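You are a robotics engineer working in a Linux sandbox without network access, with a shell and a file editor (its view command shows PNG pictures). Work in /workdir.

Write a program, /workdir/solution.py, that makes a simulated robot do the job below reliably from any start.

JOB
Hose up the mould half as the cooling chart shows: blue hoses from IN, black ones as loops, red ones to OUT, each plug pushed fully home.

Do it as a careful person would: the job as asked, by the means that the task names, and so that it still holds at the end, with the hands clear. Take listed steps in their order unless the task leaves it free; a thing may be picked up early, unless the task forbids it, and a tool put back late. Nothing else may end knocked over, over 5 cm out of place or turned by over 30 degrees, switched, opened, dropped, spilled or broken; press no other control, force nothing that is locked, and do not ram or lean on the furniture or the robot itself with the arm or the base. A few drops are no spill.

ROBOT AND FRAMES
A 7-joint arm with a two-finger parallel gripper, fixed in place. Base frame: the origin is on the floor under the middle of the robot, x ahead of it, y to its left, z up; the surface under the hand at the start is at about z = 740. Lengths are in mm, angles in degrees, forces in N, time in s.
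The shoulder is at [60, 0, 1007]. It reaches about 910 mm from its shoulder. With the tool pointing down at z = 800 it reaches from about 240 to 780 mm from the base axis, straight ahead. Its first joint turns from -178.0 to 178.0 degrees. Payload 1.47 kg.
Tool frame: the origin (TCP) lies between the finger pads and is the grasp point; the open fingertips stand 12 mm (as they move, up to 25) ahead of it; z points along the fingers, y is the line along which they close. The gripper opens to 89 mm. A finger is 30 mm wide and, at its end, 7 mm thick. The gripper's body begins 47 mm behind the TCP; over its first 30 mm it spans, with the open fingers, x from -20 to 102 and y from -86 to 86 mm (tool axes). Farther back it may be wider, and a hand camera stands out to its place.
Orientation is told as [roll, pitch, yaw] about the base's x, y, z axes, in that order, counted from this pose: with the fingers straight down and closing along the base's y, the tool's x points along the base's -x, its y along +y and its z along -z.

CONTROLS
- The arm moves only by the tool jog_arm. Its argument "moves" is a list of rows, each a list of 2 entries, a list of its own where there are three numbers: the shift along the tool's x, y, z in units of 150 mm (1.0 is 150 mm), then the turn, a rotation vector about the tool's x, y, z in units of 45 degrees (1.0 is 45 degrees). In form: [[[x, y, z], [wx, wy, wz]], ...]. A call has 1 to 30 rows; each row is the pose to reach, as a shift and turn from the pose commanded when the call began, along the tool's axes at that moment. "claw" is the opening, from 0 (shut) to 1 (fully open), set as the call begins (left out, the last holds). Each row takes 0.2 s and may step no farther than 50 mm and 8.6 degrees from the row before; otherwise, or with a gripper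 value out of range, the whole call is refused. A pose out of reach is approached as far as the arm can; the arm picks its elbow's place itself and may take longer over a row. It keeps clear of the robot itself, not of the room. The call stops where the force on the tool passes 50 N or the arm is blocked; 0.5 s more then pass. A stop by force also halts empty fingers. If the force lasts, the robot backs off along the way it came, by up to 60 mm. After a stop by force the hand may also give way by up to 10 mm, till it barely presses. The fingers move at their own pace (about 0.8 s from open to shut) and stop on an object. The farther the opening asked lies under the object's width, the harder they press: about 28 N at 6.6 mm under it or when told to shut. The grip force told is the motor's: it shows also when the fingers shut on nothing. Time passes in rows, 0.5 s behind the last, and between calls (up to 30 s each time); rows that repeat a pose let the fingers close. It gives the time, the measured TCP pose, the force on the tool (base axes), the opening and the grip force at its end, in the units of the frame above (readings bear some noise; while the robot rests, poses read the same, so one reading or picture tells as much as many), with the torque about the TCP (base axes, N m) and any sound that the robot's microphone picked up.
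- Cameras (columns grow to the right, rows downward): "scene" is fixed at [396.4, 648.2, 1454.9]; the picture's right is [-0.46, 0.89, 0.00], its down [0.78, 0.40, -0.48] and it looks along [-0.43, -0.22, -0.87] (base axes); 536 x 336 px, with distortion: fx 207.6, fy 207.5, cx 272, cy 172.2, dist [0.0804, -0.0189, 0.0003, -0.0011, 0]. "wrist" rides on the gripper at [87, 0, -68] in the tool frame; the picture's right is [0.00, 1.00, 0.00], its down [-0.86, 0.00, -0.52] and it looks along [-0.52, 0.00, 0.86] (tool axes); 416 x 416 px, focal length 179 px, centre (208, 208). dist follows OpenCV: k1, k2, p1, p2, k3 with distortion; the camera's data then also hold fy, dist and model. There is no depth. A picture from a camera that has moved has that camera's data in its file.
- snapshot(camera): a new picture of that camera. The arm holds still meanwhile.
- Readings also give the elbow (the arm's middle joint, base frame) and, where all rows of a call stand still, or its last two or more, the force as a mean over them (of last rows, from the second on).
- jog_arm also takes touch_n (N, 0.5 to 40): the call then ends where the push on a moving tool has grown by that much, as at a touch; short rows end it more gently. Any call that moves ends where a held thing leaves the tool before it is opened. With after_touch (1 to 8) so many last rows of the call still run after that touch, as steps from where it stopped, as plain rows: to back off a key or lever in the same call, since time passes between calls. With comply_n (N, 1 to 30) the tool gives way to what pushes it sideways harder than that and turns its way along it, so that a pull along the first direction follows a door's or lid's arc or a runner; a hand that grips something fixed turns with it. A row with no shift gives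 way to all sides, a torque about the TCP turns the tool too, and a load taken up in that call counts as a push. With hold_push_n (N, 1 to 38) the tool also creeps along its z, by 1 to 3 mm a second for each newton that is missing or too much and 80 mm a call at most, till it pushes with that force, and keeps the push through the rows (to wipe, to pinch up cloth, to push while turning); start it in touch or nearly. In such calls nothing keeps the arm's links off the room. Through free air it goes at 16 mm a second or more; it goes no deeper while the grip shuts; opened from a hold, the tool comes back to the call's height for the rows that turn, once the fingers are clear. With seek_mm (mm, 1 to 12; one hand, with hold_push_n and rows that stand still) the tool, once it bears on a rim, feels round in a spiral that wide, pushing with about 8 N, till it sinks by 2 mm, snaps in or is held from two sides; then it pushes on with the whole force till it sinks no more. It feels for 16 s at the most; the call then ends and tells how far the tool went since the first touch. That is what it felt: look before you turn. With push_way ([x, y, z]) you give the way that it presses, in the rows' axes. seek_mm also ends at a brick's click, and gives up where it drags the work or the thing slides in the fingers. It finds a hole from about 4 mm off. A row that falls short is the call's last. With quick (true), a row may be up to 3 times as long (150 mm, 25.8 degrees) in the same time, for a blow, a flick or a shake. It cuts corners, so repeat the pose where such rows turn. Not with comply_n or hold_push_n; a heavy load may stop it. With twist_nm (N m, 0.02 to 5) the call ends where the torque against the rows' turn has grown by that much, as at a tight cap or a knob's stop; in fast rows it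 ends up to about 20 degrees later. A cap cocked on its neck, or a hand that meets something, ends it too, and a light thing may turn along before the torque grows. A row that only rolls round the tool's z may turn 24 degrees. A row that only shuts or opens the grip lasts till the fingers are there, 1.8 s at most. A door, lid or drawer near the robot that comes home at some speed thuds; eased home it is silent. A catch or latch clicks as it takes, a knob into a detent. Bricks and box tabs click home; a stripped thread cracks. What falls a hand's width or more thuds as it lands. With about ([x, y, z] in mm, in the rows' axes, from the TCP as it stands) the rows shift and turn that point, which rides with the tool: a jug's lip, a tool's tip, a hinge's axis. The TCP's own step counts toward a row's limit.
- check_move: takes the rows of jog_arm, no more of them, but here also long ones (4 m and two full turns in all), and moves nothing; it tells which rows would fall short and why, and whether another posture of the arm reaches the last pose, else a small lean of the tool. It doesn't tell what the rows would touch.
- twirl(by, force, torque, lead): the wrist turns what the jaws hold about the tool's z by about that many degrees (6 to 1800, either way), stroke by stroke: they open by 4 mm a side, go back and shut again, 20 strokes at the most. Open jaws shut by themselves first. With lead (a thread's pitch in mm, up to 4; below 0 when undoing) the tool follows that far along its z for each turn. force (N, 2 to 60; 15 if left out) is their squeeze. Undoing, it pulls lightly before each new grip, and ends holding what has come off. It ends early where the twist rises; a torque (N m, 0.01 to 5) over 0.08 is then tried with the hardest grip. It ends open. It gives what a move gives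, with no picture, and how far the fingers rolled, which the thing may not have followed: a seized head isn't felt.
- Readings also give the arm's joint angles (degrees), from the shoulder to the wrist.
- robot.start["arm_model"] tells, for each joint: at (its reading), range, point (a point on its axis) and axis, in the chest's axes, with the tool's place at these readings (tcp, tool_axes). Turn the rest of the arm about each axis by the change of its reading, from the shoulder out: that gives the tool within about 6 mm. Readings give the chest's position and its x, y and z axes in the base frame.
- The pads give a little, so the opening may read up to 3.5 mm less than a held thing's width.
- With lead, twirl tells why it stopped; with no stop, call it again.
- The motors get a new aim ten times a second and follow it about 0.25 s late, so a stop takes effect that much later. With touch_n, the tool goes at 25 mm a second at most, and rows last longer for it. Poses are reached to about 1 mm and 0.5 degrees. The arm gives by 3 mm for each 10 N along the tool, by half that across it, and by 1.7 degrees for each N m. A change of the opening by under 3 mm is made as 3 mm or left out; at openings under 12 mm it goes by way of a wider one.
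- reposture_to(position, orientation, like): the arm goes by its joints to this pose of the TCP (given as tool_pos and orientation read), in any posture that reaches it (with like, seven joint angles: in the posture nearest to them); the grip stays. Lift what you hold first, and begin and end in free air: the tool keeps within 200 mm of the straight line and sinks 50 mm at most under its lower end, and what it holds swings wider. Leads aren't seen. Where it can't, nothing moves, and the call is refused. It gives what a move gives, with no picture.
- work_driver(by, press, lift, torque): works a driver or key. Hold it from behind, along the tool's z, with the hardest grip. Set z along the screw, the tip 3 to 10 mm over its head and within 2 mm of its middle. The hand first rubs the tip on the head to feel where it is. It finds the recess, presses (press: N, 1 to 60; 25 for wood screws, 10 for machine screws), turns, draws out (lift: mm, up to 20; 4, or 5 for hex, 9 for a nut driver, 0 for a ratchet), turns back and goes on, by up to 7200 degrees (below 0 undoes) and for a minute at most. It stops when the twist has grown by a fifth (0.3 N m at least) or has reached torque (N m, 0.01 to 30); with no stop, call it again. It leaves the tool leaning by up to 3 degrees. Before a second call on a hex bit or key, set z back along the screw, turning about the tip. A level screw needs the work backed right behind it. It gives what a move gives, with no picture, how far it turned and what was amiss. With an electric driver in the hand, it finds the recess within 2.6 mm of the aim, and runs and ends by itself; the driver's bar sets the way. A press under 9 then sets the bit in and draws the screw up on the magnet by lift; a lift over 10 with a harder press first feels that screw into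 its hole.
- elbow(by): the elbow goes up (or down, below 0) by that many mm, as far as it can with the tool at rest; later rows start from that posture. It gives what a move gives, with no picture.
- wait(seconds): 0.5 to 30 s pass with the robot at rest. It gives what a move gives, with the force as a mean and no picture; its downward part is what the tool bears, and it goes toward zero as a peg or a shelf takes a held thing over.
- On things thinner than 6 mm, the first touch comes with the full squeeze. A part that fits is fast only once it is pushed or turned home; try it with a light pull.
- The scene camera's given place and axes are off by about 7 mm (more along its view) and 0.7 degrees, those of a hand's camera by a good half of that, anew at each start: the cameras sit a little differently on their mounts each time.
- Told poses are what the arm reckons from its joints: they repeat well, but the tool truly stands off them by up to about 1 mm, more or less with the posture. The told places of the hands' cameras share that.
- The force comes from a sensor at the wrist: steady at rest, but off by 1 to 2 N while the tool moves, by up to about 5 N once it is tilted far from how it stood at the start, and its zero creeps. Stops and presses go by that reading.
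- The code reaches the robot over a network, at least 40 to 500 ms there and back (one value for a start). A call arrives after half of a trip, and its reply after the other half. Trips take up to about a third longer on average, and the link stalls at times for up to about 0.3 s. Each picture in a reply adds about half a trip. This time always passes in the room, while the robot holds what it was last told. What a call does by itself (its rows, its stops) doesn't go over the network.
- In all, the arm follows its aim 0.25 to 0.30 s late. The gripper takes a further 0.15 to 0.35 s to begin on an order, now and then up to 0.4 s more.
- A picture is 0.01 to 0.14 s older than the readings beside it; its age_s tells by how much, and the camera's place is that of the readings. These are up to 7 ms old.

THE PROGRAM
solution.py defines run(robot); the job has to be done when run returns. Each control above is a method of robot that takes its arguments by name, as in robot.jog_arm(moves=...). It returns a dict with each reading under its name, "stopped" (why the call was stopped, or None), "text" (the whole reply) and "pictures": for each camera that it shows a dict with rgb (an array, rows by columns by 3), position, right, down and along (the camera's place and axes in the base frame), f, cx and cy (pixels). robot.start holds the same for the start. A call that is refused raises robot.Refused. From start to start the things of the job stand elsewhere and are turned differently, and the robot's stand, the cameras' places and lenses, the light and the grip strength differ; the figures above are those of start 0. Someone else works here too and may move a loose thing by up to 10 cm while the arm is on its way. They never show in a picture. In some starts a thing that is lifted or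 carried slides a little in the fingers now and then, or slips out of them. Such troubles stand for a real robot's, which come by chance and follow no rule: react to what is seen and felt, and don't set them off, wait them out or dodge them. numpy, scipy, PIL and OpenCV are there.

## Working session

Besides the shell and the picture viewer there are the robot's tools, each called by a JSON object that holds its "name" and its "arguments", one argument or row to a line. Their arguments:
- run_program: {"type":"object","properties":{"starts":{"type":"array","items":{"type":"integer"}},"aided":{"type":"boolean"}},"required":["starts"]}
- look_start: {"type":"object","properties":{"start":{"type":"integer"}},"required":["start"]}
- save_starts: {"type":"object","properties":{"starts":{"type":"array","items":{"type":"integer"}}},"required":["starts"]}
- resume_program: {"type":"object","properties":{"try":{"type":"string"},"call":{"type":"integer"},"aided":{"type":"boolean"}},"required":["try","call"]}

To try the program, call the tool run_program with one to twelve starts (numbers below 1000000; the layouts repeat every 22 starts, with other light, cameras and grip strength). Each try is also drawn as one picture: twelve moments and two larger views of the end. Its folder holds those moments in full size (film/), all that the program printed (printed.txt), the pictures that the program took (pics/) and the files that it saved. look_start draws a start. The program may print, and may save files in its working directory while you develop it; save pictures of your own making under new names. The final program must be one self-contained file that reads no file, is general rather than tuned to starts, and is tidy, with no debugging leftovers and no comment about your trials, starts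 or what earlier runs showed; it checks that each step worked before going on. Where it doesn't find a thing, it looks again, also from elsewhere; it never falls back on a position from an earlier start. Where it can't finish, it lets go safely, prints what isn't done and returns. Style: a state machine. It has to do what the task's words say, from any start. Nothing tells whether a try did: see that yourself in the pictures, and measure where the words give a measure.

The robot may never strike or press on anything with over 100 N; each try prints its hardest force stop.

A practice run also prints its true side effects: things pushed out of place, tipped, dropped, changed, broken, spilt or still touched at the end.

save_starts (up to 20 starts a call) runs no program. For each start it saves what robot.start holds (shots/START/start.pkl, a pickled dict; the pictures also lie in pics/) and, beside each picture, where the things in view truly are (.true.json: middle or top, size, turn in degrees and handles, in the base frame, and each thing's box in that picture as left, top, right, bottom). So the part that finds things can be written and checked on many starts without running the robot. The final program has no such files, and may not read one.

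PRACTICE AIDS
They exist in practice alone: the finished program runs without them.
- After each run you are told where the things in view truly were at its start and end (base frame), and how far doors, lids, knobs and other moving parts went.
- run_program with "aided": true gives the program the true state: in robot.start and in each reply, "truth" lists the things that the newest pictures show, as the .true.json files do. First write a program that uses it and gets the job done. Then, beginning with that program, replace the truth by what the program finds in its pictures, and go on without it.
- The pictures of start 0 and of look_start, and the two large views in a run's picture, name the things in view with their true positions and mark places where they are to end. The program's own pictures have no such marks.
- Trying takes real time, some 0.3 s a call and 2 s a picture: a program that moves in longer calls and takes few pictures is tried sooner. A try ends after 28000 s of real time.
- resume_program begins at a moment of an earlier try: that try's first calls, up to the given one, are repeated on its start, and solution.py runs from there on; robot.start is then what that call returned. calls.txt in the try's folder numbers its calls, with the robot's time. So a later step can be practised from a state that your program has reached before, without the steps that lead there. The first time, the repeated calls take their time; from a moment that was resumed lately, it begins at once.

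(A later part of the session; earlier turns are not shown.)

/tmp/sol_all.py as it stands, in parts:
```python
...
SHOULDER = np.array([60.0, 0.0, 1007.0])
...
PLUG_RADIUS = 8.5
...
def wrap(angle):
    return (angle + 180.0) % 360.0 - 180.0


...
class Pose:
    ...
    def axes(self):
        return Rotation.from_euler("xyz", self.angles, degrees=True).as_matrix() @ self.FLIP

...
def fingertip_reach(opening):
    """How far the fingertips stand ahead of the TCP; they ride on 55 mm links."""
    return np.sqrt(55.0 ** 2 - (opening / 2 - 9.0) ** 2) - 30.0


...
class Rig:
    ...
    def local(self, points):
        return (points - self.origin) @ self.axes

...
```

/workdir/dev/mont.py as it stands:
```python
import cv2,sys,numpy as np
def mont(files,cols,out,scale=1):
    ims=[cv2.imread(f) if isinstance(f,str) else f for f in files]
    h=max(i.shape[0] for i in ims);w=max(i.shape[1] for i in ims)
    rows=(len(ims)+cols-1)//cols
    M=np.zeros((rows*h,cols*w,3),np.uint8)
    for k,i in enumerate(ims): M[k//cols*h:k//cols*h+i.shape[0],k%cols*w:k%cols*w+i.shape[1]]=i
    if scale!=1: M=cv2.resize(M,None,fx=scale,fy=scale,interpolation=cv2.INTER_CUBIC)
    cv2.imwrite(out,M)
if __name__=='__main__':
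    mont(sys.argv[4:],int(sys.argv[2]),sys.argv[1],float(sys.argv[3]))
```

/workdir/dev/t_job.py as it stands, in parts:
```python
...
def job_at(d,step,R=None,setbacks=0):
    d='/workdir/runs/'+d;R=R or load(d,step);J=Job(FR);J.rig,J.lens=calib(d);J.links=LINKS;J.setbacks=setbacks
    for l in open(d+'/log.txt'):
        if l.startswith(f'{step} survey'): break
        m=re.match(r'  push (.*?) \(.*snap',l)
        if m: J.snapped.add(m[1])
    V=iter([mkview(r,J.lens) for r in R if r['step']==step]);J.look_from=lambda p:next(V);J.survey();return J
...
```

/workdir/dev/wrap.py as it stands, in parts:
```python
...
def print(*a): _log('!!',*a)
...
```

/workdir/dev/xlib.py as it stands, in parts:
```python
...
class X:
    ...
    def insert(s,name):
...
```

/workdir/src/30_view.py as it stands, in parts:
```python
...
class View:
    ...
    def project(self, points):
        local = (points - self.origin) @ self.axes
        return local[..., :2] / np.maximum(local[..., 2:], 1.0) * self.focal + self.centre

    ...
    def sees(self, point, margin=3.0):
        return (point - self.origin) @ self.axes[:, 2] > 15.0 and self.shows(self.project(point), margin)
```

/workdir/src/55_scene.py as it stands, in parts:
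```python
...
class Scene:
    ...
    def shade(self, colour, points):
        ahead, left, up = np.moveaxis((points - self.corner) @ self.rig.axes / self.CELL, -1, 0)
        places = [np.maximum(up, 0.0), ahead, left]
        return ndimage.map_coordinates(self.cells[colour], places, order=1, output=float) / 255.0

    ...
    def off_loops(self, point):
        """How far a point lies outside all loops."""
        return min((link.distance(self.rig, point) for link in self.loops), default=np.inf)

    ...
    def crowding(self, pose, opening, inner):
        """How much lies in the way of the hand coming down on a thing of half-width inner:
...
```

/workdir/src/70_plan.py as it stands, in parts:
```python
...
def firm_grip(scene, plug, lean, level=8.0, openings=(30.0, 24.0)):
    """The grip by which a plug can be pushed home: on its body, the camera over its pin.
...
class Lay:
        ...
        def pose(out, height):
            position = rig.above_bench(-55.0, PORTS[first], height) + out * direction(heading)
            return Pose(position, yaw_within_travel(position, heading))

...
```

{"name": "run_program", "arguments": {
  "starts": [68,70,71,72,74,75,76,78]
}}

```text
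start 68: the program ran to its end; ended at 1225 s after 664 calls; force stops 0; side effects: none; picture: runs/025_start68/film.png
truly, at the start (base frame, mm): blue hose middle [331.0, 475.0, 744.0]; blue hose plug middle [222.0, 618.0, 748.0], turned 35.0 degrees; blue hose plug middle [441.0, 332.0, 748.0], turned -127.0 degrees; blue hose middle [252.0, 477.0, 744.0]; blue hose plug middle [130.0, 609.0, 748.0], turned 40.0 degrees; blue hose plug middle [374.0, 346.0, 748.0], turned -121.0 degrees; black hose middle [153.0, 429.0, 744.0]; black hose plug middle [36.0, 522.0, 748.0], turned 49.0 degrees; black hose plug middle [270.0, 335.0, 748.0], turned -124.0 degrees; black hose middle [467.0, 123.0, 744.0]; black hose plug middle [347.0, 213.0, 748.0], turned 51.0 degrees; black hose plug middle [586.0, 32.0, 748.0], turned -122.0 degrees; red hose middle [650.0, 72.0, 744.0]; red hose plug middle [514.0, 189.0, 748.0], turned 47.0 degrees; red hose plug middle [786.0, -45.0, 748.0], turned 45.0 degrees; red hose middle [648.0, 166.0, 744.0]
truly, at the end (base frame, mm): blue hose middle [325.0, 424.0, 777.0]; blue hose plug middle [449.0, 420.0, 788.0], turned 133.0 degrees; blue hose plug middle [318.0, 551.0, 788.0], turned -56.0 degrees; blue hose middle [277.0, 464.0, 775.0]; blue hose plug middle [288.0, 581.0, 788.0], turned -6.0 degrees; blue hose plug middle [390.0, 479.0, 788.0], turned -47.0 degrees; black hose middle [413.0, 348.0, 779.0]; black hose plug middle [420.0, 449.0, 788.0], turned -27.0 degrees; black hose plug middle [509.0, 360.0, 788.0], turned -48.0 degrees; black hose middle [473.0, 288.0, 780.0]; black hose plug middle [568.0, 301.0, 788.0], turned 76.0 degrees; black hose plug middle [479.0, 390.0, 788.0], turned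 139.0 degrees; red hose middle [546.0, 202.0, 778.0]; red hose plug middle [539.0, 331.0, 788.0], turned -35.0 degrees; red hose plug middle [670.0, 199.0, 788.0], turned -47.0 degrees; red hose middle [588.0, 153.0, 780.0]

start 70: the program ran to its end; ended at 1511 s after 739 calls; force stops 0; side effects: none; picture: runs/025_start70/film.png
truly, at the start (base frame, mm): blue hose middle [345.0, 511.0, 744.0]; blue hose plug middle [263.0, 671.0, 748.0], turned 24.0 degrees; blue hose plug middle [427.0, 351.0, 748.0], turned -105.0 degrees; blue hose middle [428.0, 419.0, 747.0]; blue hose plug middle [305.0, 549.0, 748.0], turned 36.0 degrees; blue hose plug middle [547.0, 284.0, 748.0], turned -138.0 degrees; black hose middle [370.0, 314.0, 744.0]; black hose plug middle [231.0, 370.0, 748.0], turned 66.0 degrees; black hose plug middle [508.0, 257.0, 748.0], turned -107.0 degrees; black hose middle [573.0, -6.0, 744.0]; black hose plug middle [457.0, 89.0, 748.0], turned 49.0 degrees; black hose plug middle [688.0, -102.0, 748.0], turned -125.0 degrees; red hose middle [743.0, 63.0, 744.0]; red hose plug middle [619.0, 192.0, 748.0], turned 41.0 degrees; red hose plug middle [868.0, -67.0, 748.0], turned 39.0 degrees; red hose middle [701.0, 38.0, 744.0]
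truly, at the end (base frame, mm): blue hose middle [348.0, 394.0, 772.0]; blue hose plug middle [461.0, 408.0, 788.0], turned 130.0 degrees; blue hose plug middle [359.0, 510.0, 788.0], turned -62.0 degrees; blue hose middle [396.0, 352.0, 775.0]; blue hose plug middle [388.0, 480.0, 787.0], turned 72.0 degrees; blue hose plug middle [520.0, 349.0, 788.0], turned -47.0 degrees; black hose middle [483.0, 278.0, 780.0]; black hose plug middle [580.0, 290.0, 788.0], turned 132.0 degrees; black hose plug middle [490.0, 379.0, 788.0], turned -131.0 degrees; black hose middle [543.0, 218.0, 779.0]; black hose plug middle [550.0, 319.0, 788.0], turned -29.0 degrees; black hose plug middle [639.0, 230.0, 788.0], turned -49.0 degrees; red hose middle [658.0, 82.0, 779.0]; red hose plug middle [770.0, 98.0, 788.0], turned -35.0 degrees; red hose plug middle [668.0, 201.0, 788.0], turned 124.0 degrees; red hose middle [616.0, 132.0, 778.0]

start 71: the program ran to its end; ended at 1159 s after 663 calls; force stops 0; side effects: none; picture: runs/025_start71/film.png
truly, at the start (base frame, mm): blue hose middle [269.0, 608.0, 744.0]; blue hose plug middle [124.0, 715.0, 748.0], turned 51.0 degrees; blue hose plug middle [414.0, 502.0, 748.0], turned -110.0 degrees; blue hose middle [289.0, 497.0, 744.0]; blue hose plug middle [138.0, 594.0, 748.0], turned 55.0 degrees; blue hose plug middle [441.0, 401.0, 748.0], turned -107.0 degrees; black hose middle [167.0, 500.0, 744.0]; black hose plug middle [67.0, 612.0, 748.0], turned 40.0 degrees; black hose plug middle [267.0, 389.0, 748.0], turned -133.0 degrees; black hose middle [446.0, 198.0, 744.0]; black hose plug middle [328.0, 290.0, 748.0], turned 50.0 degrees; black hose plug middle [563.0, 105.0, 748.0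], turned -123.0 degrees; red hose middle [586.0, 150.0, 744.0]; red hose plug middle [473.0, 291.0, 748.0], turned 36.0 degrees; red hose plug middle [698.0, 10.0, 748.0], turned 34.0 degrees; red hose middle [712.0, 227.0, 744.0]
truly, at the end (base frame, mm): blue hose middle [325.0, 495.0, 775.0]; blue hose plug middle [318.0, 622.0, 788.0], turned -6.0 degrees; blue hose plug middle [449.0, 490.0, 788.0], turned -46.0 degrees; blue hose middle [278.0, 535.0, 771.0]; blue hose plug middle [390.0, 550.0, 787.0], turned 127.0 degrees; blue hose plug middle [288.0, 652.0, 788.0], turned -82.0 degrees; black hose middle [414.0, 418.0, 779.0]; black hose plug middle [420.0, 520.0, 788.0], turned -41.0 degrees; black hose plug middle [509.0, 431.0, 788.0], turned -168.0 degrees; black hose middle [473.0, 359.0, 780.0]; black hose plug middle [479.0, 461.0, 788.0], turned -32.0 degrees; black hose plug middle [568.0, 372.0, 788.0], turned 144.0 degrees; red hose middle [588.0, 223.0, 780.0]; red hose plug middle [597.0, 341.0, 788.0], turned -49.0 degrees; red hose plug middle [700.0, 240.0, 788.0], turned 147.0 degrees; red hose middle [546.0, 272.0, 779.0]

start 72: the program ran to its end; ended at 1390 s after 677 calls; force stops 0; side effects: none; picture: runs/025_start72/film.png
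truly, at the start (base frame, mm): blue hose middle [475.0, 379.0, 745.0]; blue hose plug middle [331.0, 486.0, 748.0], turned -126.0 degrees; blue hose plug middle [626.0, 280.0, 748.0], turned 56.0 degrees; blue hose middle [351.0, 489.0, 744.0]; blue hose plug middle [204.0, 593.0, 748.0], turned 52.0 degrees; blue hose plug middle [497.0, 385.0, 748.0], turned -78.0 degrees; black hose middle [364.0, 359.0, 744.0]; black hose plug middle [237.0, 439.0, 748.0], turned 56.0 degrees; black hose plug middle [490.0, 278.0, 748.0], turned -117.0 degrees; black hose middle [590.0, 54.0, 744.0]; black hose plug middle [466.0, 137.0, 748.0], turned 54.0 degrees; black hose plug middle [715.0, -30.0, 748.0], turned -119.0 degrees; red hose middle [673.0, 41.0, 744.0]; red hose plug middle [529.0, 149.0, 748.0], turned 50.0 degrees; red hose plug middle [816.0, -67.0, 748.0], turned 49.0 degrees; red hose middle [598.0, 119.0, 744.0]
truly, at the end (base frame, mm): blue hose middle [430.0, 388.0, 777.0]; blue hose plug middle [424.0, 516.0, 788.0], turned 135.0 degrees; blue hose plug middle [555.0, 384.0, 788.0], turned 136.0 degrees; blue hose middle [385.0, 427.0, 772.0]; blue hose plug middle [496.0, 444.0, 788.0], turned -11.0 degrees; blue hose plug middle [394.0, 545.0, 787.0], turned 143.0 degrees; black hose middle [520.0, 312.0, 780.0]; black hose plug middle [525.0, 414.0, 788.0], turned -41.0 degrees; black hose plug middle [615.0, 325.0, 788.0], turned -74.0 degrees; black hose middle [579.0, 253.0, 780.0]; black hose plug middle [674.0, 266.0, 788.0], turned 123.0 degrees; black hose plug middle [585.0, 355.0, 788.0], turned 135.0 degrees; red hose middle [694.0, 117.0, 779.0]; red hose plug middle [806.0, 134.0, 788.0], turned -41.0 degrees; red hose plug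 middle [704.0, 236.0, 788.0], turned 151.0 degrees; red hose middle [653.0, 167.0, 778.0]

start 74: the program ran to its end; ended at 1103 s after 666 calls; force stops 0; side effects: none; picture: runs/025_start74/film.png
truly, at the start (base frame, mm): blue hose middle [241.0, 573.0, 744.0]; blue hose plug middle [380.0, 459.0, 748.0], turned -113.0 degrees; blue hose middle [147.0, 573.0, 744.0]; blue hose plug middle [265.0, 437.0, 748.0], turned -123.0 degrees; black hose middle [95.0, 502.0, 744.0]; black hose plug middle [-26.0, 590.0, 748.0], turned 52.0 degrees; black hose plug middle [216.0, 414.0, 748.0], turned -121.0 degrees; black hose middle [432.0, 246.0, 744.0]; black hose plug middle [315.0, 339.0, 748.0], turned 50.0 degrees; black hose plug middle [549.0, 152.0, 748.0], turned -123.0 degrees; red hose middle [585.0, 175.0, 744.0]; red hose plug middle [437.0, 276.0, 748.0], turned 53.0 degrees; red hose plug middle [734.0, 74.0, 748.0], turned 51.0 degrees; red hose middle [577.0, 290.0, 745.0]; red hose plug middle [431.0, 395.0, 748.0], turned -121.0 degrees; red hose plug middle [727.0, 192.0, 748.0], turned 63.0 degrees
truly, at the end (base frame, mm): blue hose middle [254.0, 494.0, 776.0]; blue hose plug middle [247.0, 622.0, 788.0], turned -28.0 degrees; blue hose plug middle [379.0, 491.0, 788.0], turned -48.0 degrees; blue hose middle [207.0, 535.0, 773.0]; blue hose plug middle [319.0, 550.0, 788.0], turned 133.0 degrees; blue hose plug middle [217.0, 652.0, 788.0], turned -64.0 degrees; black hose middle [402.0, 360.0, 780.0]; black hose plug middle [408.0, 461.0, 788.0], turned -30.0 degrees; black hose plug middle [498.0, 372.0, 788.0], turned -46.0 degrees; black hose middle [342.0, 419.0, 780.0]; black hose plug middle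 [349.0, 520.0, 788.0], turned 132.0 degrees; black hose plug middle [438.0, 431.0, 788.0], turned -50.0 degrees; red hose middle [475.0, 273.0, 778.0]; red hose plug middle [468.0, 401.0, 788.0], turned -37.0 degrees; red hose plug middle [599.0, 270.0, 788.0], turned -47.0 degrees; red hose middle [515.0, 225.0, 779.0]

start 75: the program ran to its end; ended at 1091 s after 627 calls; force stops 0; side effects: none; picture: runs/025_start75/film.png
truly, at the start (base frame, mm): blue hose middle [250.0, 617.0, 744.0]; blue hose plug middle [356.0, 472.0, 748.0], turned -128.0 degrees; blue hose middle [198.0, 532.0, 744.0]; blue hose plug middle [329.0, 410.0, 748.0], turned -117.0 degrees; black hose middle [204.0, 429.0, 744.0]; black hose plug middle [314.0, 328.0, 748.0], turned -127.0 degrees; black hose middle [494.0, 180.0, 744.0]; black hose plug middle [398.0, 295.0, 748.0], turned 38.0 degrees; black hose plug middle [590.0, 65.0, 748.0], turned -135.0 degrees; red hose middle [648.0, 240.0, 744.0]; red hose plug middle [527.0, 373.0, 748.0], turned 40.0 degrees; red hose plug middle [769.0, 107.0, 748.0], turned 38.0 degrees; red hose middle [570.0, 279.0, 744.0]; red hose plug middle [447.0, 410.0, 748.0], turned 41.0 degrees; red hose plug middle [694.0, 149.0, 748.0], turned 39.0 degrees
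truly, at the end (base frame, mm): blue hose middle [278.0, 535.0, 773.0]; blue hose plug middle [390.0, 550.0, 788.0], turned 132.0 degrees; blue hose plug middle [288.0, 652.0, 788.0], turned -80.0 degrees; blue hose middle [325.0, 495.0, 776.0]; blue hose plug middle [449.0, 491.0, 788.0], turned 132.0 degrees; blue hose plug middle [318.0, 622.0, 788.0], turned -50.0 degrees; black hose middle [414.0, 418.0, 779.0]; black hose plug middle [420.0, 520.0, 787.0], turned -37.0 degrees; black hose plug middle [509.0, 431.0, 788.0], turned -76.0 degrees; black hose middle [472.0, 360.0, 780.0]; black hose plug middle [479.0, 461.0, 788.0], turned -13.0 degrees; black hose plug middle [568.0, 372.0, 788.0], turned -48.0 degrees; red hose middle [547.0, 273.0, 778.0]; red hose plug middle [539.0, 401.0, 788.0], turned -44.0 degrees; red hose plug middle [670.0, 270.0, 788.0], turned -112.0 degrees; red hose middle [588.0, 224.0, 779.0]

start 76: the program ran to its end; ended at 1384 s after 757 calls; force stops 0; side effects: none; picture: runs/025_start76/film.png
truly, at the start (base frame, mm): blue hose middle [244.0, 616.0, 744.0]; blue hose plug middle [130.0, 755.0, 748.0], turned 36.0 degrees; blue hose plug middle [358.0, 477.0, 748.0], turned -125.0 degrees; blue hose middle [276.0, 482.0, 744.0]; blue hose plug middle [175.0, 631.0, 748.0], turned 31.0 degrees; blue hose plug middle [377.0, 333.0, 748.0], turned -130.0 degrees; black hose middle [207.0, 418.0, 744.0]; black hose plug middle [156.0, 559.0, 748.0], turned 18.0 degrees; black hose plug middle [258.0, 277.0, 748.0], turned -155.0 degrees; black hose middle [435.0, 143.0, 744.0]; black hose plug middle [311.0, 227.0, 748.0], turned 54.0 degrees; black hose plug middle [558.0, 59.0, 748.0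], turned -119.0 degrees; red hose middle [679.0, 166.0, 744.0]; red hose plug middle [531.0, 267.0, 748.0], turned 53.0 degrees; red hose plug middle [827.0, 64.0, 748.0], turned 51.0 degrees; red hose middle [460.0, 244.0, 744.0]
truly, at the end (base frame, mm): blue hose middle [288.0, 460.0, 779.0]; blue hose plug middle [414.0, 455.0, 788.0], turned 134.0 degrees; blue hose plug middle [283.0, 587.0, 788.0], turned 135.0 degrees; blue hose middle [243.0, 499.0, 774.0]; blue hose plug middle [253.0, 616.0, 788.0], turned -41.0 degrees; blue hose plug middle [355.0, 514.0, 788.0], turned -53.0 degrees; black hose middle [437.0, 325.0, 778.0]; black hose plug middle [532.0, 336.0, 787.0], turned 127.0 degrees; black hose plug middle [444.0, 425.0, 788.0], turned -57.0 degrees; black hose middle [378.0, 384.0, 778.0]; black hose plug middle [384.0, 485.0, 788.0], turned -41.0 degrees; black hose plug middle [473.0, 396.0, 788.0], turned -49.0 degrees; red hose middle [552.0, 188.0, 780.0]; red hose plug middle [563.0, 307.0, 788.0], turned -44.0 degrees; red hose plug middle [664.0, 205.0, 788.0], turned -53.0 degrees; red hose middle [510.0, 237.0, 778.0]

start 78: the program ran to its end; ended at 1279 s after 669 calls; force stops 0; side effects: none; picture: runs/025_start78/film.png
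truly, at the start (base frame, mm): blue hose middle [309.0, 545.0, 744.0]; blue hose plug middle [222.0, 702.0, 748.0], turned 24.0 degrees; blue hose plug middle [401.0, 391.0, 748.0], turned -149.0 degrees; blue hose middle [312.0, 467.0, 744.0]; blue hose plug middle [209.0, 614.0, 748.0], turned 32.0 degrees; blue hose plug middle [415.0, 319.0, 748.0], turned -125.0 degrees; black hose middle [174.0, 385.0, 744.0]; black hose plug middle [82.0, 503.0, 748.0], turned 36.0 degrees; black hose plug middle [267.0, 267.0, 748.0], turned -137.0 degrees; black hose middle [557.0, 46.0, 745.0]; black hose plug middle [468.0, 166.0, 748.0], turned -134.0 degrees; black hose plug middle [633.0, -84.0, 748.0], turned 26.0 degrees; red hose middle [478.0, 122.0, 744.0]; red hose plug middle [382.0, 274.0, 748.0], turned 30.0 degrees; red hose plug middle [575.0, -29.0, 748.0], turned 29.0 degrees; red hose middle [586.0, 125.0, 744.0]
truly, at the end (base frame, mm): blue hose middle [326.0, 423.0, 776.0]; blue hose plug middle [318.0, 551.0, 788.0], turned -40.0 degrees; blue hose plug middle [449.0, 420.0, 788.0], turned -56.0 degrees; blue hose middle [278.0, 464.0, 774.0]; blue hose plug middle [390.0, 479.0, 788.0], turned 131.0 degrees; blue hose plug middle [288.0, 581.0, 788.0], turned -52.0 degrees; black hose middle [414.0, 347.0, 779.0]; black hose plug middle [420.0, 449.0, 788.0], turned -46.0 degrees; black hose plug middle [509.0, 360.0, 788.0], turned -99.0 degrees; black hose middle [473.0, 289.0, 779.0]; black hose plug middle [479.0, 390.0, 788.0], turned 133.0 degrees; black hose plug middle [568.0, 301.0, 788.0], turned 139.0 degrees; red hose middle [546.0, 202.0, 777.0]; red hose plug middle [670.0, 199.0, 788.0], turned 118.0 degrees; red hose plug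 middle [539.0, 330.0, 788.0], turned 136.0 degrees; red hose middle [588.0, 153.0, 776.0]
```

```bash
cd /workdir && python3 dev/sum.py 025; ls runs/025_start68; cat runs/025_start68/printed.txt
```

```text
== 025_start68 T 1225
 s84(2) drag [-21,-374,-43] [-132.0,28.0,0.0] o 20.0 pr 0.0 0.0 cost [0.7,1.4] 
 s105(0) !! All hoses are plugged in. mem 276
 snap 22 30 21 22 27 21 23 18 20 24 21 27
== 025_start70 T 1511
 s4(12) drag [-72,137,-40] [-40.0,29.0,0.0] o 26.0 pr 0.0 22.0 cost [1.2,1.7] 
 s57(6) drag [-51,-125,-39] [-25.0,-43.0,0.0] o 26.0 pr 0.0 -16.0 cost [1.2,2.8] 
 s77(4) drag [-76,-224,-44] [-45.0,-78.0,0.0] o 20.0 pr 0.0 0.0 cost [1.1,2.9] 
 s82(4) drag [-108,-149,-40] [-49.0,-10.0,0.0] o 20.0 pr 0.0 0.0 cost [0.5,0.7] 
 s119(0) !! All hoses are plugged in. mem 277
 snap 31 22 19 23 24 27 26 19 24 20 18 29
== 025_start71 T 1159
 s68(4) drag [-54,-142,-40] [-49.0,-10.0,0.0] o 26.0 pr 0.0 -16.0 cost [1.1,1.7] 
 s105(0) !! All hoses are plugged in. mem 277
 snap 26 17 24 27 19 23 29 26 23 19 24 17
== 025_start72 T 1390
 s20(10) drag [-35,-53,-41] [-88.0,-19.0,0.0] o 26.0 pr 15.0 22.0 cost [1.9,2.4] 
 s34(9) drag [-151,325,-40] [33.0,37.0,0.0] o 26.0 pr 0.0 16.0 cost [1.0,1.3] 
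 s109(0) !! All hoses are plugged in. mem 277
 snap 18 19 20 29 23 20 24 21 22 23 23 16
== 025_start74 T 1103
 s13(11) blu[-199,37,-39]y-95c0.0>1 slide 2.25 [10.7,18.2] None ok27 
 s29(9) blu[-219,-2,-40]y-103c0.2>3 slide 2.25 [10.5,18.1] None ok27 
 s45(7) bla[-192,-92,-41]y-108c0.0>5 stop: touch [-190,-84,-21] [0.6,0.5,-0.4] ok18 
 s77(3) red[-191,-325,-40]y-99c0.2>OUT A stop: touch [-191,-315,-22] [0.6,0.8,0.3] ok27 
 s84(2) drag [12,-351,-37] [-132.0,28.0,0.0] o 20.0 pr 12.0 0.0 cost [1.5,2.3] 
 s105(0) !! All hoses are plugged in. mem 277
 snap 24 27 26 27 29 18 22 25 24 27 20 23
== 025_start75 T 1091
 s100(0) !! All hoses are plugged in. mem 277
 snap 16 23 23 26 19 24 23 19 17 14 19 25
== 025_start76 T 1384
 s20(10) drag [-2,401,-44] [-132.0,-28.0,0.0] o 20.0 pr 0.0 0.0 cost [1.0,1.7] 
 s89(2) drag [-22,-387,-44] [-181.0,38.0,0.0] o 20.0 pr 0.0 0.0 cost [0.7,1.7] 
 s94(2) drag [-188,-410,-40] [-25.0,-43.0,0.0] o 20.0 pr 0.0 0.0 cost [0.5,0.8] 
 s99(2) drag [-210,-455,-39] [15.0,48.0,0.0] o 20.0 pr 0.0 0.0 cost [0.6,1.0] 
 s104(2) drag [-204,-394,-44] [-25.0,-43.0,0.0] o 20.0 pr 0.0 0.0 cost [0.7,1.0] 
 s125(0) !! All hoses are plugged in. mem 276
 snap 21 21 29 27 25 23 30 17 16 26 27 23
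== 025_start78 T 1279
 s20(10) drag [-63,83,-40] [-49.0,-10.0,0.0] o 26.0 pr 0.0 9.0 cost [0.7,1.0] 
 s98(1) red[-201,-34,-41]y104c0.0>8 push 8 (0.0,0.0,0.0,32.0) [0.9,-0.6,-1.6] -3.2:0 0.1:0 1.0:3 1.0:10 1.1:15 0.9:20 -6.3:-0 push 8 (0.0,4.0,4.8,32.0) False 3.4:12 4.4:17 4.8:20 5.5:24 6.1:28 6.4:32 10.1:25snap 
 s105(0) !! All hoses are plugged in. mem 276
 snap 27 26 21 24 23 29 19 17 20 15 21
cal.pkl
calls.txt
film
film.png
log.txt
pics
printed.txt
rec.pkl
solution.py
```

View /workdir/runs/025_start70/film.png

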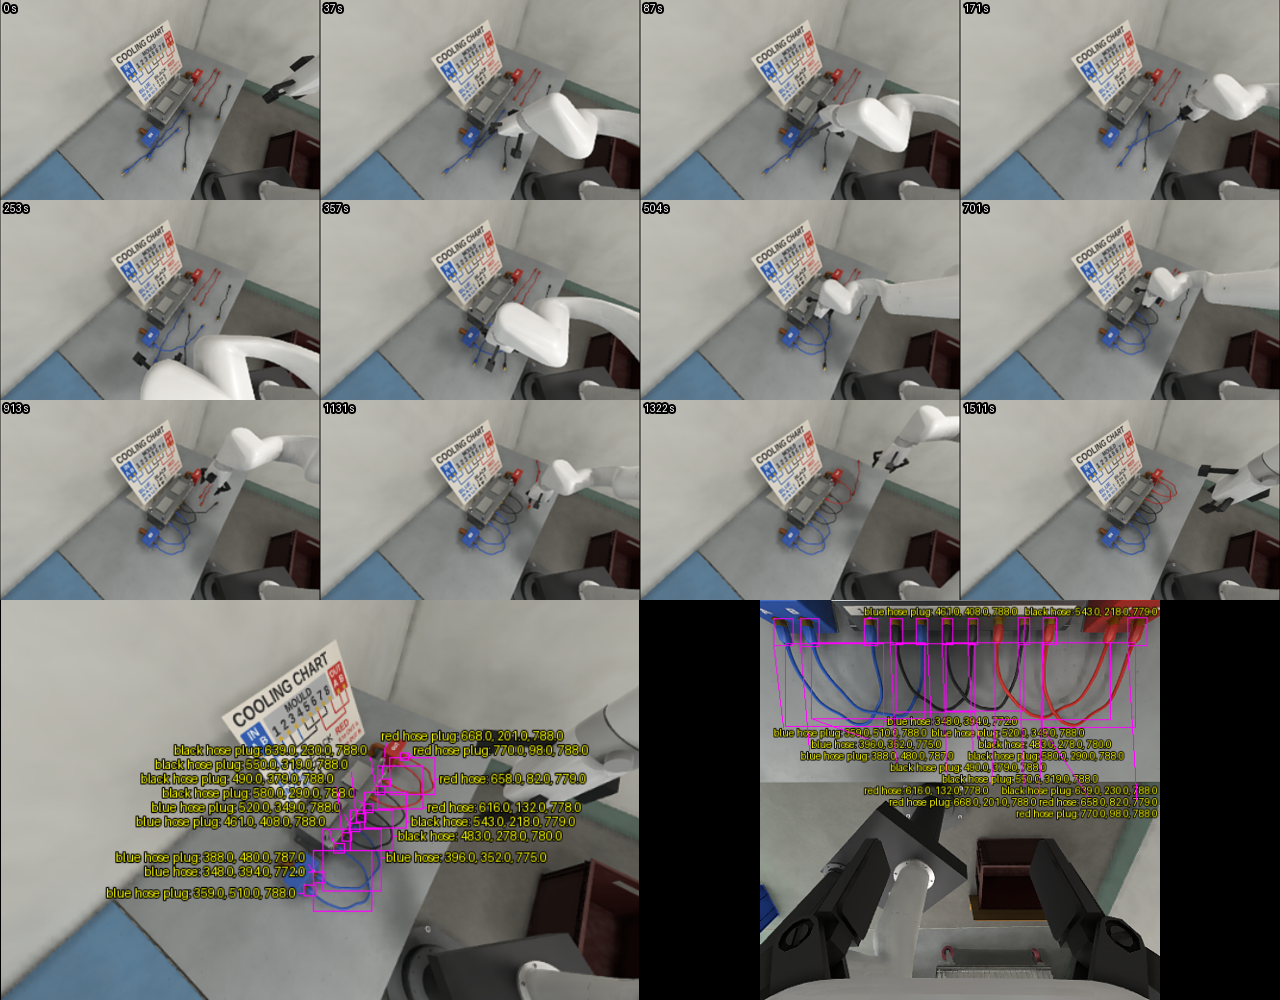

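```bash
cd /workdir; cat dev/t_job.py; cat dev/lib.py; sed -n '/^84 /,$p' runs/025_start76/log.txt | cut -c1-200 | head -70
```

```text
import sys,re,time; sys.path.insert(0,'/workdir/dev')
from lib import *
LINKS=[Link('blue','IN A','1'),Link('blue','IN B','3'),Link('black','2','5'),Link('black','4','7'),Link('red','6','OUT A'),Link('red','8','OUT B')]
class FR:
    Refused=KeyError;start={'orientation':[0,0,0],'tool_pos':[300,0,1000],'joint angles':[0]*7}
def job_at(d,step,R=None,setbacks=0):
    d='/workdir/runs/'+d;R=R or load(d,step);J=Job(FR);J.rig,J.lens=calib(d);J.links=LINKS;J.setbacks=setbacks
    for l in open(d+'/log.txt'):
        if l.startswith(f'{step} survey'): break
        m=re.match(r'  push (.*?) \(.*snap',l)
        if m: J.snapped.add(m[1])
    V=iter([mkview(r,J.lens) for r in R if r['step']==step]);J.look_from=lambda p:next(V);J.survey();return J
def plan(J):
    sc=J.scene;I,px=top(sc,1.25);s=J.choose;L=lambda p:J.rig.local(p).round().astype(int).tolist()[:2]
    try:
        while s.__name__.startswith('choose'): s=s()
    except Trouble as e: return str(e),I[25:]
    for p in J.plugs: cv2.arrowedLine(I,px(p.at(-20.)).tolist(),px(p.at(35.)).tolist(),(0,150,0),1,tipLength=.3)
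    o=f"{J.link.ports} {s.__name__} {J.hose.colour if J.hose else ''} "
    if s.__name__=='drag':
        D=J.drag_plan;cv2.arrowedLine(I,px(D.grip.point).tolist(),px(D.grip.point+D.shift).tolist(),(200,0,200),2);o+=f"{L(D.grip.point)} {(D.shift@J.rig.axes).round()[:2]} c {D.grip.cost:.1f} {D.cost:.1f} o{D.grip.opening}"
    if s.__name__=='take':
        cv2.circle(I,px(J.grip.point).tolist(),7,(200,0,200),2);o+=f"{L(J.grip.point)} c {J.grip.cost:.1f} > {J.port}"
        if not J.hose.port:
            P=J.lift_plan;o+=f" lift {P.cost:.1f} pull {len(P.pull)} lay {J.lay_plan.cost:.1f}";cv2.polylines(I,[px(np.array([p.position for p in [P.grip.pose]+P.pull+P.peel]))],False,(200,0,200),1);cv2.drawMarker(I,px(J.lay_plan.landing).tolist(),(200,0,200),cv2.MARKER_TILTED_CROSS,9)
    return o,I[25:]
def one(a):
    d,step,*sb=a.split(':');o,I=plan(job_at(d,int(step),None,int(sb[0]) if sb else 0));cv2.putText(I,a[4:],(30,15),0,.45,(0,0,0),1);return a+' '+o,I
if __name__=='__main__':
    from multiprocessing import Pool
    with Pool(2) as p: X=p.map(one,sys.argv[1:])
    for o,I in X: print(o)
    mont([x[1] for x in X],2,'/workdir/dev/b.png')
import glob,pickle,sys,cv2,numpy as np
sys.path.insert(0,'/workdir/dev')
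from mont import mont
_src=''.join(open(f).read() for f in sorted(glob.glob('/workdir/src/*.py')))
open('/tmp/sol_all.py','w').write(_src)
exec(compile(_src,'/tmp/sol_all.py','exec'),globals())
def load(d,step=None):
    R=[]
    with open(d+'/rec.pkl','rb') as f:
        while f.peek(1):
            x=pickle.load(f);R+=[r for r in (x if isinstance(x,list) else [x]) if step is None or r['step']==step]
    return R
def im(r): return cv2.cvtColor(np.array(r['pic']['rgb']),cv2.COLOR_RGB2BGR)
def mkview(r,lens=np.zeros(7)):
    p,o=r['pose'];return View(r['pic'],lens,Pose(p,o[2],-o[1],o[0]),r['width'])
import os
def calib(d):
    f=d+'/cal.pkl'
    if os.path.exists(f): o,y,lens=pickle.load(open(f,'rb')); return Rig(o,y),lens
    R=load(d);rig=rough_rig([mkview(r) for r in R if r['tag']=='find']);V=[mkview(r) for r in R if r['tag']=='survey'];rig,_=match_manifolds(V,rig)
    rig,lens=measure_rig([mkview(r) for r in R if r['tag']=='cal']+V[4:7],rig,np.zeros(7));pickle.dump((rig.origin,rig.yaw,lens),open(f,'wb'));return rig,lens
def true_plugs(recs):
    T={}
    for r in recs:
        for t in r['truth'] or []: T[(t['name'],tuple(t['centre']))]=t
    ends=[(t['name'],np.array(c)) for t in T.values() if 'corners' in t for c in t['corners']];out=[]
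    for t in T.values():
        if 'plug' in t['name']:
            c=np.array(t['centre']);out.append((t['name'].split()[0],c,t['yaw'],t['tilt']))
    return out
def ortho(V,rig,s=2.0):
    a,l=np.mgrid[60:-460:-s,620:-620:-s];P=rig.origin+np.stack([a,l,0*a-44],-1)@rig.axes.T
    best=np.zeros(a.shape);I=np.zeros(a.shape+(3,))
    for v in V:
        uv=v.project(P);w=v.shows(uv)/np.linalg.norm(P-v.origin,axis=-1)*(((P-v.origin)@v.axes[:,2])>10)
        m=w>best;best[m]=w[m]
        for c in range(3): I[...,2-c][m]=sample(v.rgb[...,c],uv)[m]
    return I.clip(0,255).astype(np.uint8)

DIRS=[f'/workdir/runs/01{4 if k<11 else 5}_start{k}' for k in range(22)]
def top(sc,scale=1.0):
    c={k:v[:24].max(0)/255 for k,v in sc.cells.items()}
    I=np.full(c['red'].shape+(3,),210.)
    for k,col in (('black',(0,0,0)),('blue',(230,70,0)),('red',(0,0,230)),('brass',(0,190,230))):
        a=ramp(c[k],.3,.8)[...,None];I=I*(1-a)+a*np.array(col)
    I=cv2.resize(I[::-1,::-1].astype(np.uint8),None,fx=scale,fy=scale);H,W=I.shape[:2]
    def px(p):
        a,l,_=((p-sc.corner)@sc.rig.axes/sc.CELL+.5).T*scale;return np.stack([W-l,H-a],-1).round().astype(np.int32)
    for b in sc.rig.manifolds()+[sc.rig.corners(MOULD)]: cv2.polylines(I,[cv2.convexHull(px(b))],True,(90,90,90),1)
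    return I,px
```

```bash
cd /workdir && python3 dev/t_job.py 025_start76:84:0 025_start76:89:0 025_start76:94:1 025_start76:99:2 025_start76:104:3 025_start76:109:4; sed -n '/^84 /,$p' runs/025_start76/log.txt | cut -c1-200 | head -40
```

```text
Traceback (most recent call last):
  File "/workdir/dev/t_job.py", line 32, in <module>
    for o,I in X: print(o)
        ^^^
TypeError: cannot unpack non-iterable NoneType object
```

View /workdir/dev/b.png

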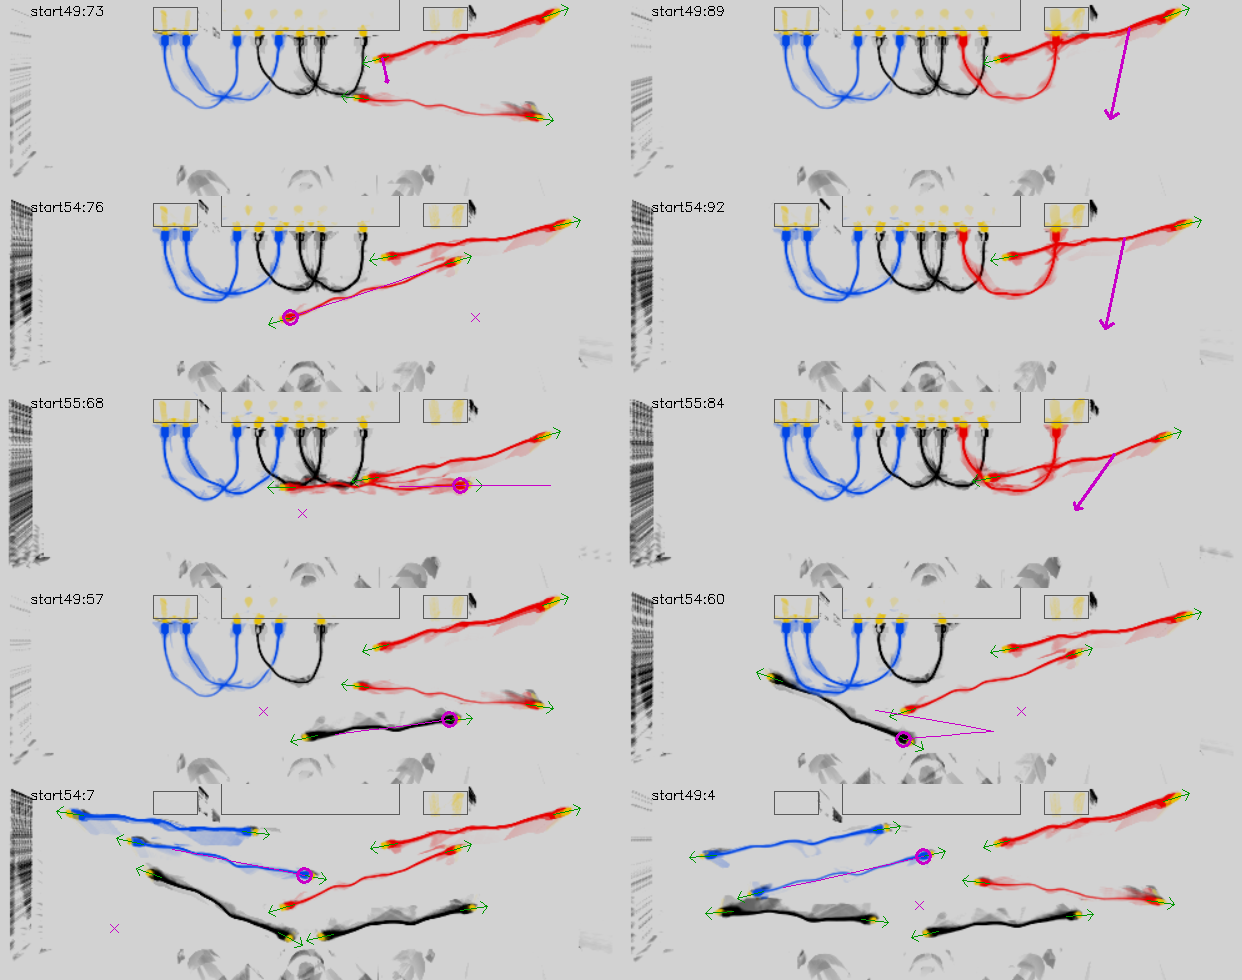

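```bash
cd /workdir && grep -n "survey t" runs/025_start76/log.txt | cut -c1-40 | tail -9; python3 dev/t_job.py 025_start76:73:0 025_start76:89:0 025_start76:94:1 025_start76:99:2 025_start76:104:3 025_start76:109:4; sed -n '/^89 /,$p' runs/025_start76/log.txt | cut -c1-200 | head -40
```

```text
94:73 survey t 814 - 830 pics 123 calls 
105:82 survey t 912 - 929 pics 135 calls
115:89 survey t 987 - 1002 pics 147 call
119:94 survey t 1042 - 1058 pics 154 cal
123:99 survey t 1091 - 1108 pics 161 cal
127:104 survey t 1142 - 1158 pics 168 ca
131:109 survey t 1191 - 1206 pics 175 ca
142:118 survey t 1290 - 1305 pics 187 ca
152:125 survey t 1361 - 1377 pics 199 ca
025_start76:73:0 ('6', 'OUT A') take red [-181, 42] c 0.1 > 6 lift 0.1 pull 0 lay 0.1
025_start76:89:0 ('8', 'OUT B') drag red [-22, -387] [-181.   38.] c 0.7 1.7 o20.0
025_start76:94:1 ('8', 'OUT B') drag red [-188, -410] [-25. -43.] c 0.5 0.8 o20.0
025_start76:99:2 ('8', 'OUT B') drag red [-210, -455] [15. 48.] c 0.6 1.0 o20.0
025_start76:104:3 ('8', 'OUT B') drag red [-204, -394] [-25. -43.] c 0.7 1.0 o20.0
025_start76:109:4 ('8', 'OUT B') take red [-209, -500] c 2.0 > OUT B lift 2.5 pull 0 lay 0.1
89 survey t 987 - 1002 pics 147 calls 560 q [1, -18, 0, 146, 29, 37, -65] w 88.7
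  drag [-22, -387, -44] [-181.0, 38.0, 0.0] o 20.0 pr 0.0 0.0 cost [0.7, 1.7]
93 drag t 1002 - 1042 pics 147 calls 570 q [6, 9, -4, 111, 1, 61, 40] w 88.3
  plugs 2
94 survey t 1042 - 1058 pics 154 calls 584 q [5, -21, -1, 149, 27, 36, -62] w 88.3
  drag [-188, -410, -40] [-25.0, -43.0, 0.0] o 20.0 pr 0.0 0.0 cost [0.5, 0.8]
98 drag t 1058 - 1091 pics 154 calls 594 q [-8, 22, 4, 93, -1, 66, 15] w 88.7
  plugs 2
99 survey t 1091 - 1108 pics 161 calls 608 q [0, -17, -3, 145, 29, 38, -68] w 88.7
  drag [-210, -455, -39] [15.0, 48.0, 0.0] o 20.0 pr 0.0 0.0 cost [0.6, 1.0]
103 drag t 1108 - 1142 pics 161 calls 618 q [3, 18, -5, 99, 2, 64, 17] w 88.7
  plugs 2
104 survey t 1142 - 1158 pics 168 calls 632 q [1, -15, 3, 144, 30, 36, -64] w 88.7
  drag [-204, -394, -44] [-25.0, -43.0, 0.0] o 20.0 pr 0.0 0.0 cost [0.7, 1.0]
108 drag t 1158 - 1191 pics 168 calls 642 q [1, 17, -7, 99, 2, 64, 14] w 88.3
  plugs 2
109 survey t 1191 - 1206 pics 175 calls 656 q [-2, -22, 2, 150, 30, 39, -66] w 88.3
  take red [-207, -510, -39] -74 -4 cost 2.0 -> OUT B landing [-197, -31, -40] 0.1 lean 0.0 top [-155, -228, 319] 2.5
  slide -0.75 held [10.8, 18.2]
113 take t 1206 - 1229 pics 179 calls 669 q [-1, 40, -8, 90, 7, 50, 15] w 16.7
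114 lift t 1229 - 1248 pics 179 calls 670 q [18, 1, 0, 93, 0, 86, 47] w 16.7
  slide -0.25 held [10.8, 18.2]
115 lay t 1248 - 1261 pics 180 calls 675 q [4, 29, 14, 100, -8, 51, -24] w 16.7
  push OUT B (0, 0) True 6.0:27 10.1:21snap
116 plug_in t 1261 - 1277 pics 180 calls 688 q [9, 42, 12, 84, -10, 56, -20] w 16.7
117 let_go t 1277 - 1290 pics 180 calls 694 q [9, 33, 14, 76, -8, 70, -22] w 88.7
  plugs 1
118 survey t 1290 - 1305 pics 187 calls 708 q [0, -18, 1, 146, 29, 37, -65] w 88.7
  take red [-203, -34, -39] 103 0 cost 0.0 -> 8 lean 0.0
  slide 0.25 held [10.7, 18.2]
121 take t 1305 - 1323 pics 191 calls 721 q [36, 4, 2, 146, 3, 31, -112] w 16.1
  slide -0.5 held [10.7, 18.2]
122 loop t 1323 - 1332 pics 192 calls 723 q [38, 20, -9, 114, 4, 46, -18] w 16.1
  push 8 (0, 0) True 7.6:23 11.8:19snap
123 plug_in t 1332 - 1347 pics 192 calls 735 q [37, 33, -7, 99, 5, 49, -17] w 15.5
124 let_go t 1347 - 1361 pics 192 calls 741 q [37, 22, -7, 92, 3, 65, -16] w 88.7
  plugs 0
125 survey t 1361 - 1377 pics 199 calls 755 q [1, -18, 0, 146, 29, 37, -65] w 88.7
!! All hoses are plugged in.
127 finish t 1377 - 1384 pics 199 calls 757 q [47, -35, 0, 132, -1, 73, 2] w 88.7
```

View /workdir/dev/b.png

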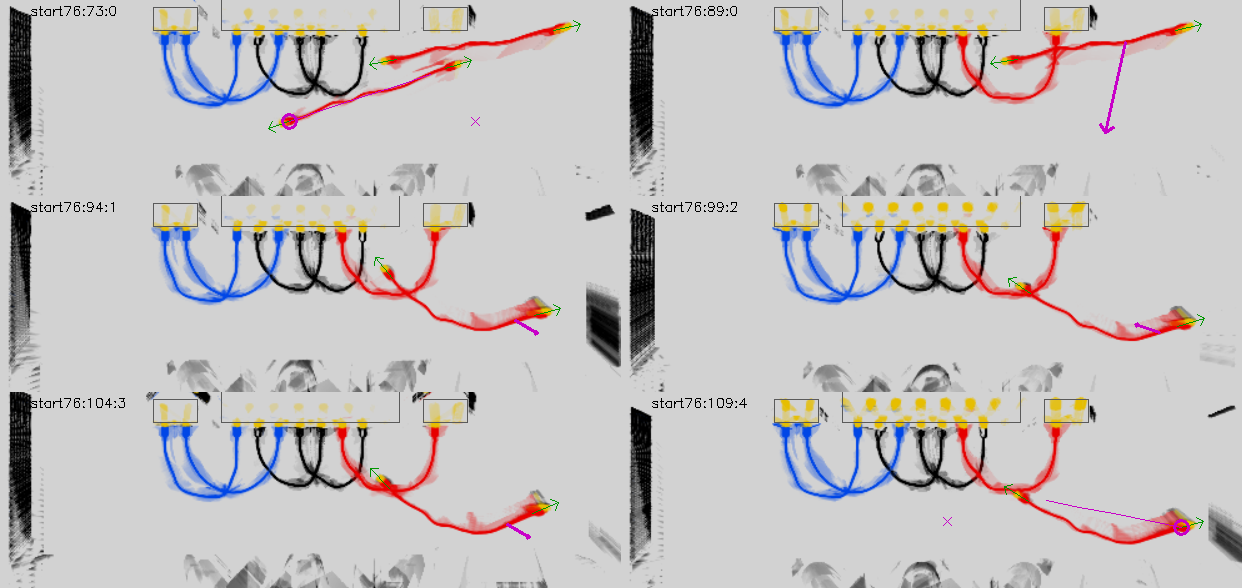

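```bash
cd /workdir && cat > dev/t_cov.py <<'E'
import sys; sys.path.insert(0,'/workdir/dev')
from t_job import *
J=job_at('025_start76',94);sc=J.scene
print('shoulder',J.rig.local(SHOULDER).round())
for p in J.plugs:
    print(p.colour,J.rig.local(p.centre).round())
    for s in sc.sights: print('  cam',J.rig.local(s.view.origin).round(),'sees',s.view.sees(p.centre),s.view.project(p.centre).round(),'yaw',round(wrap(s.view.pose.yaw-J.rig.yaw)))
mont([cv2.cvtColor(s.view.rgb.clip(0,255).astype(np.uint8),cv2.COLOR_RGB2BGR) for s in (sc.sights[0],sc.sights[1],sc.sights[6])],3,'/workdir/dev/b.png')
E
python3 dev/t_cov.py
```

```text
shoulder [-582.   -9.  218.]
red [-172. -466.  -39.]
  cam [ -48. -354.  257.] sees True [270. 181.] yaw -180
  cam [ -49. -105.  258.] sees True [409. 180.] yaw -180
  cam [-49. 156. 258.] sees False [554. 180.] yaw -180
  cam [-48. 405. 257.] sees False [699. 179.] yaw -180
  cam [-199.  296.  248.] sees False [683. 168.] yaw 180
  cam [-199.   26.  248.] sees False [516. 171.] yaw -180
  cam [-199. -243.  248.] sees True [347. 171.] yaw -180
red [ -89. -151.  -39.]
  cam [ -48. -354.  257.] sees True [ 75. 130.] yaw -180
  cam [ -49. -105.  258.] sees True [237. 130.] yaw -180
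  cam [-49. 156. 258.] sees True [406. 130.] yaw -180
  cam [-48. 405. 257.] sees False [571. 129.] yaw -180
  cam [-199.  296.  248.] sees False [496. 114.] yaw 180
  cam [-199.   26.  248.] sees True [322. 116.] yaw -180
  cam [-199. -243.  248.] sees True [147. 115.] yaw -180
```

View /workdir/dev/b.png

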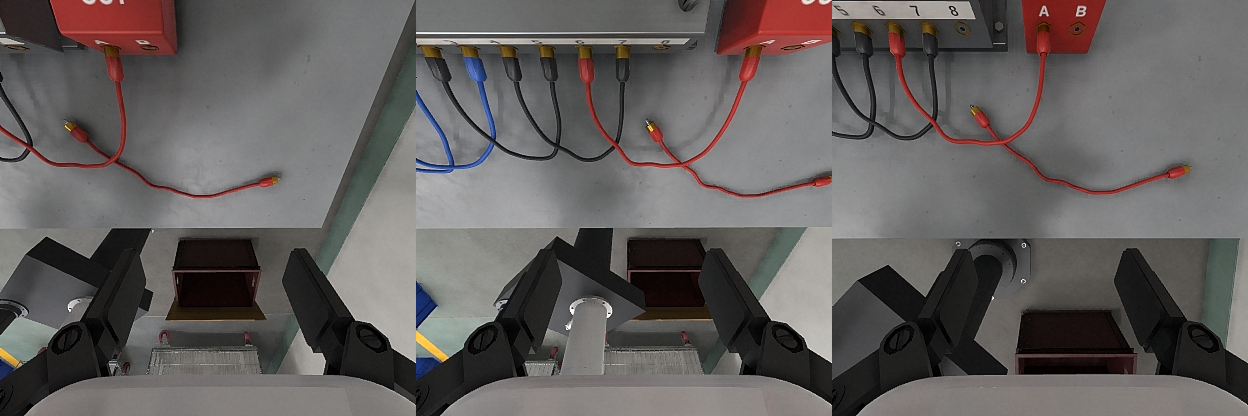

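```bash
cd /workdir && cat > dev/t_cov.py <<'E'
import sys; sys.path.insert(0,'/workdir/dev')
from t_job import *
for st in (94,104):
  J=job_at('025_start76',st);sc=J.scene
  for p in J.plugs:
    g=firm_grip(sc,p,0.0);print(p.colour,J.rig.local(p.centre).round(),round(p.pitch),'cost',round(g.cost,2),'crowd',round(10*sc.crowding(g.pose,g.opening,PLUG_RADIUS),2),'stretch',round(g.pose.stretch),'loops',round(sc.off_loops(g.point)),'o',g.opening)
    if J.rig.local(p.centre)[1]<-400:
        for h in (5,11,17,23,29,35,41,50,60):
            pts=np.array([[x,y,fingertip_reach(30.)-h] for y in np.arange(-24,25,4.) for x in np.linspace(-16,16,9)])
            print(h,sc.shade('any',g.pose.position+pts@g.pose.axes.T).reshape(-1,9).max(1).round(1))
E
python3 dev/t_cov.py
```

```text
red [-172. -466.  -39.] -5 cost 1.68 crowd 1.68 stretch 529 loops 243 o 30.0
5 [0.  0.  0.2 0.6 0.9 1.  1.  1.  0.7 0.1 0.  0.  0. ]
11 [0.  0.2 0.4 0.7 0.9 1.  1.  0.9 0.2 0.  0.  0.  0. ]
17 [0.1 0.3 0.5 0.8 1.  1.  1.  0.5 0.1 0.  0.  0.  0. ]
23 [0.2 0.4 0.6 0.9 1.  1.  0.8 0.3 0.  0.  0.  0.  0. ]
29 [0.4 0.5 0.6 0.9 1.  0.9 0.5 0.3 0.  0.  0.  0.  0. ]
35 [0.5 0.6 0.7 0.8 1.  0.5 0.5 0.2 0.  0.  0.  0.  0. ]
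41 [0.5 0.6 0.6 0.6 0.6 0.5 0.4 0.1 0.  0.  0.  0.  0. ]
50 [0.6 0.6 0.4 0.2 0.5 0.5 0.2 0.  0.  0.  0.  0.  0. ]
60 [0.6 0.3 0.  0.  0.  0.  0.  0.  0.  0.  0.  0.  0. ]
red [ -89. -151.  -39.] -3 cost inf crowd 0.4 stretch 431 loops -54 o 30.0
red [-173. -462.  -40.] -3 cost 2.86 crowd 2.86 stretch 525 loops 240 o 30.0
5 [0.  0.  0.2 0.7 1.  1.  1.  1.  0.8 0.2 0.  0.  0. ]
11 [0.  0.2 0.5 0.9 1.  1.  1.  0.9 0.3 0.  0.  0.  0. ]
17 [0.2 0.4 0.7 1.  1.  1.  0.9 0.5 0.  0.  0.  0.  0. ]
23 [0.4 0.6 0.9 1.  1.  0.9 0.5 0.2 0.  0.  0.  0.  0. ]
29 [0.5 0.6 1.  1.  0.9 0.6 0.4 0.  0.  0.  0.  0.  0. ]
35 [0.6 0.7 0.8 0.8 0.7 0.4 0.2 0.  0.  0.  0.  0.  0. ]
41 [0.5 0.7 0.6 0.7 0.4 0.4 0.1 0.  0.  0.  0.  0.  0. ]
50 [0.5 0.4 0.4 0.4 0.4 0.2 0.  0.  0.  0.  0.  0.  0. ]
60 [0.3 0.2 0.4 0.4 0.2 0.  0.  0.  0.  0.  0.  0.  0. ]
red [-116. -143.  -40.] -3 cost 6.12 crowd 3.62 stretch 403 loops -27 o 30.0
```

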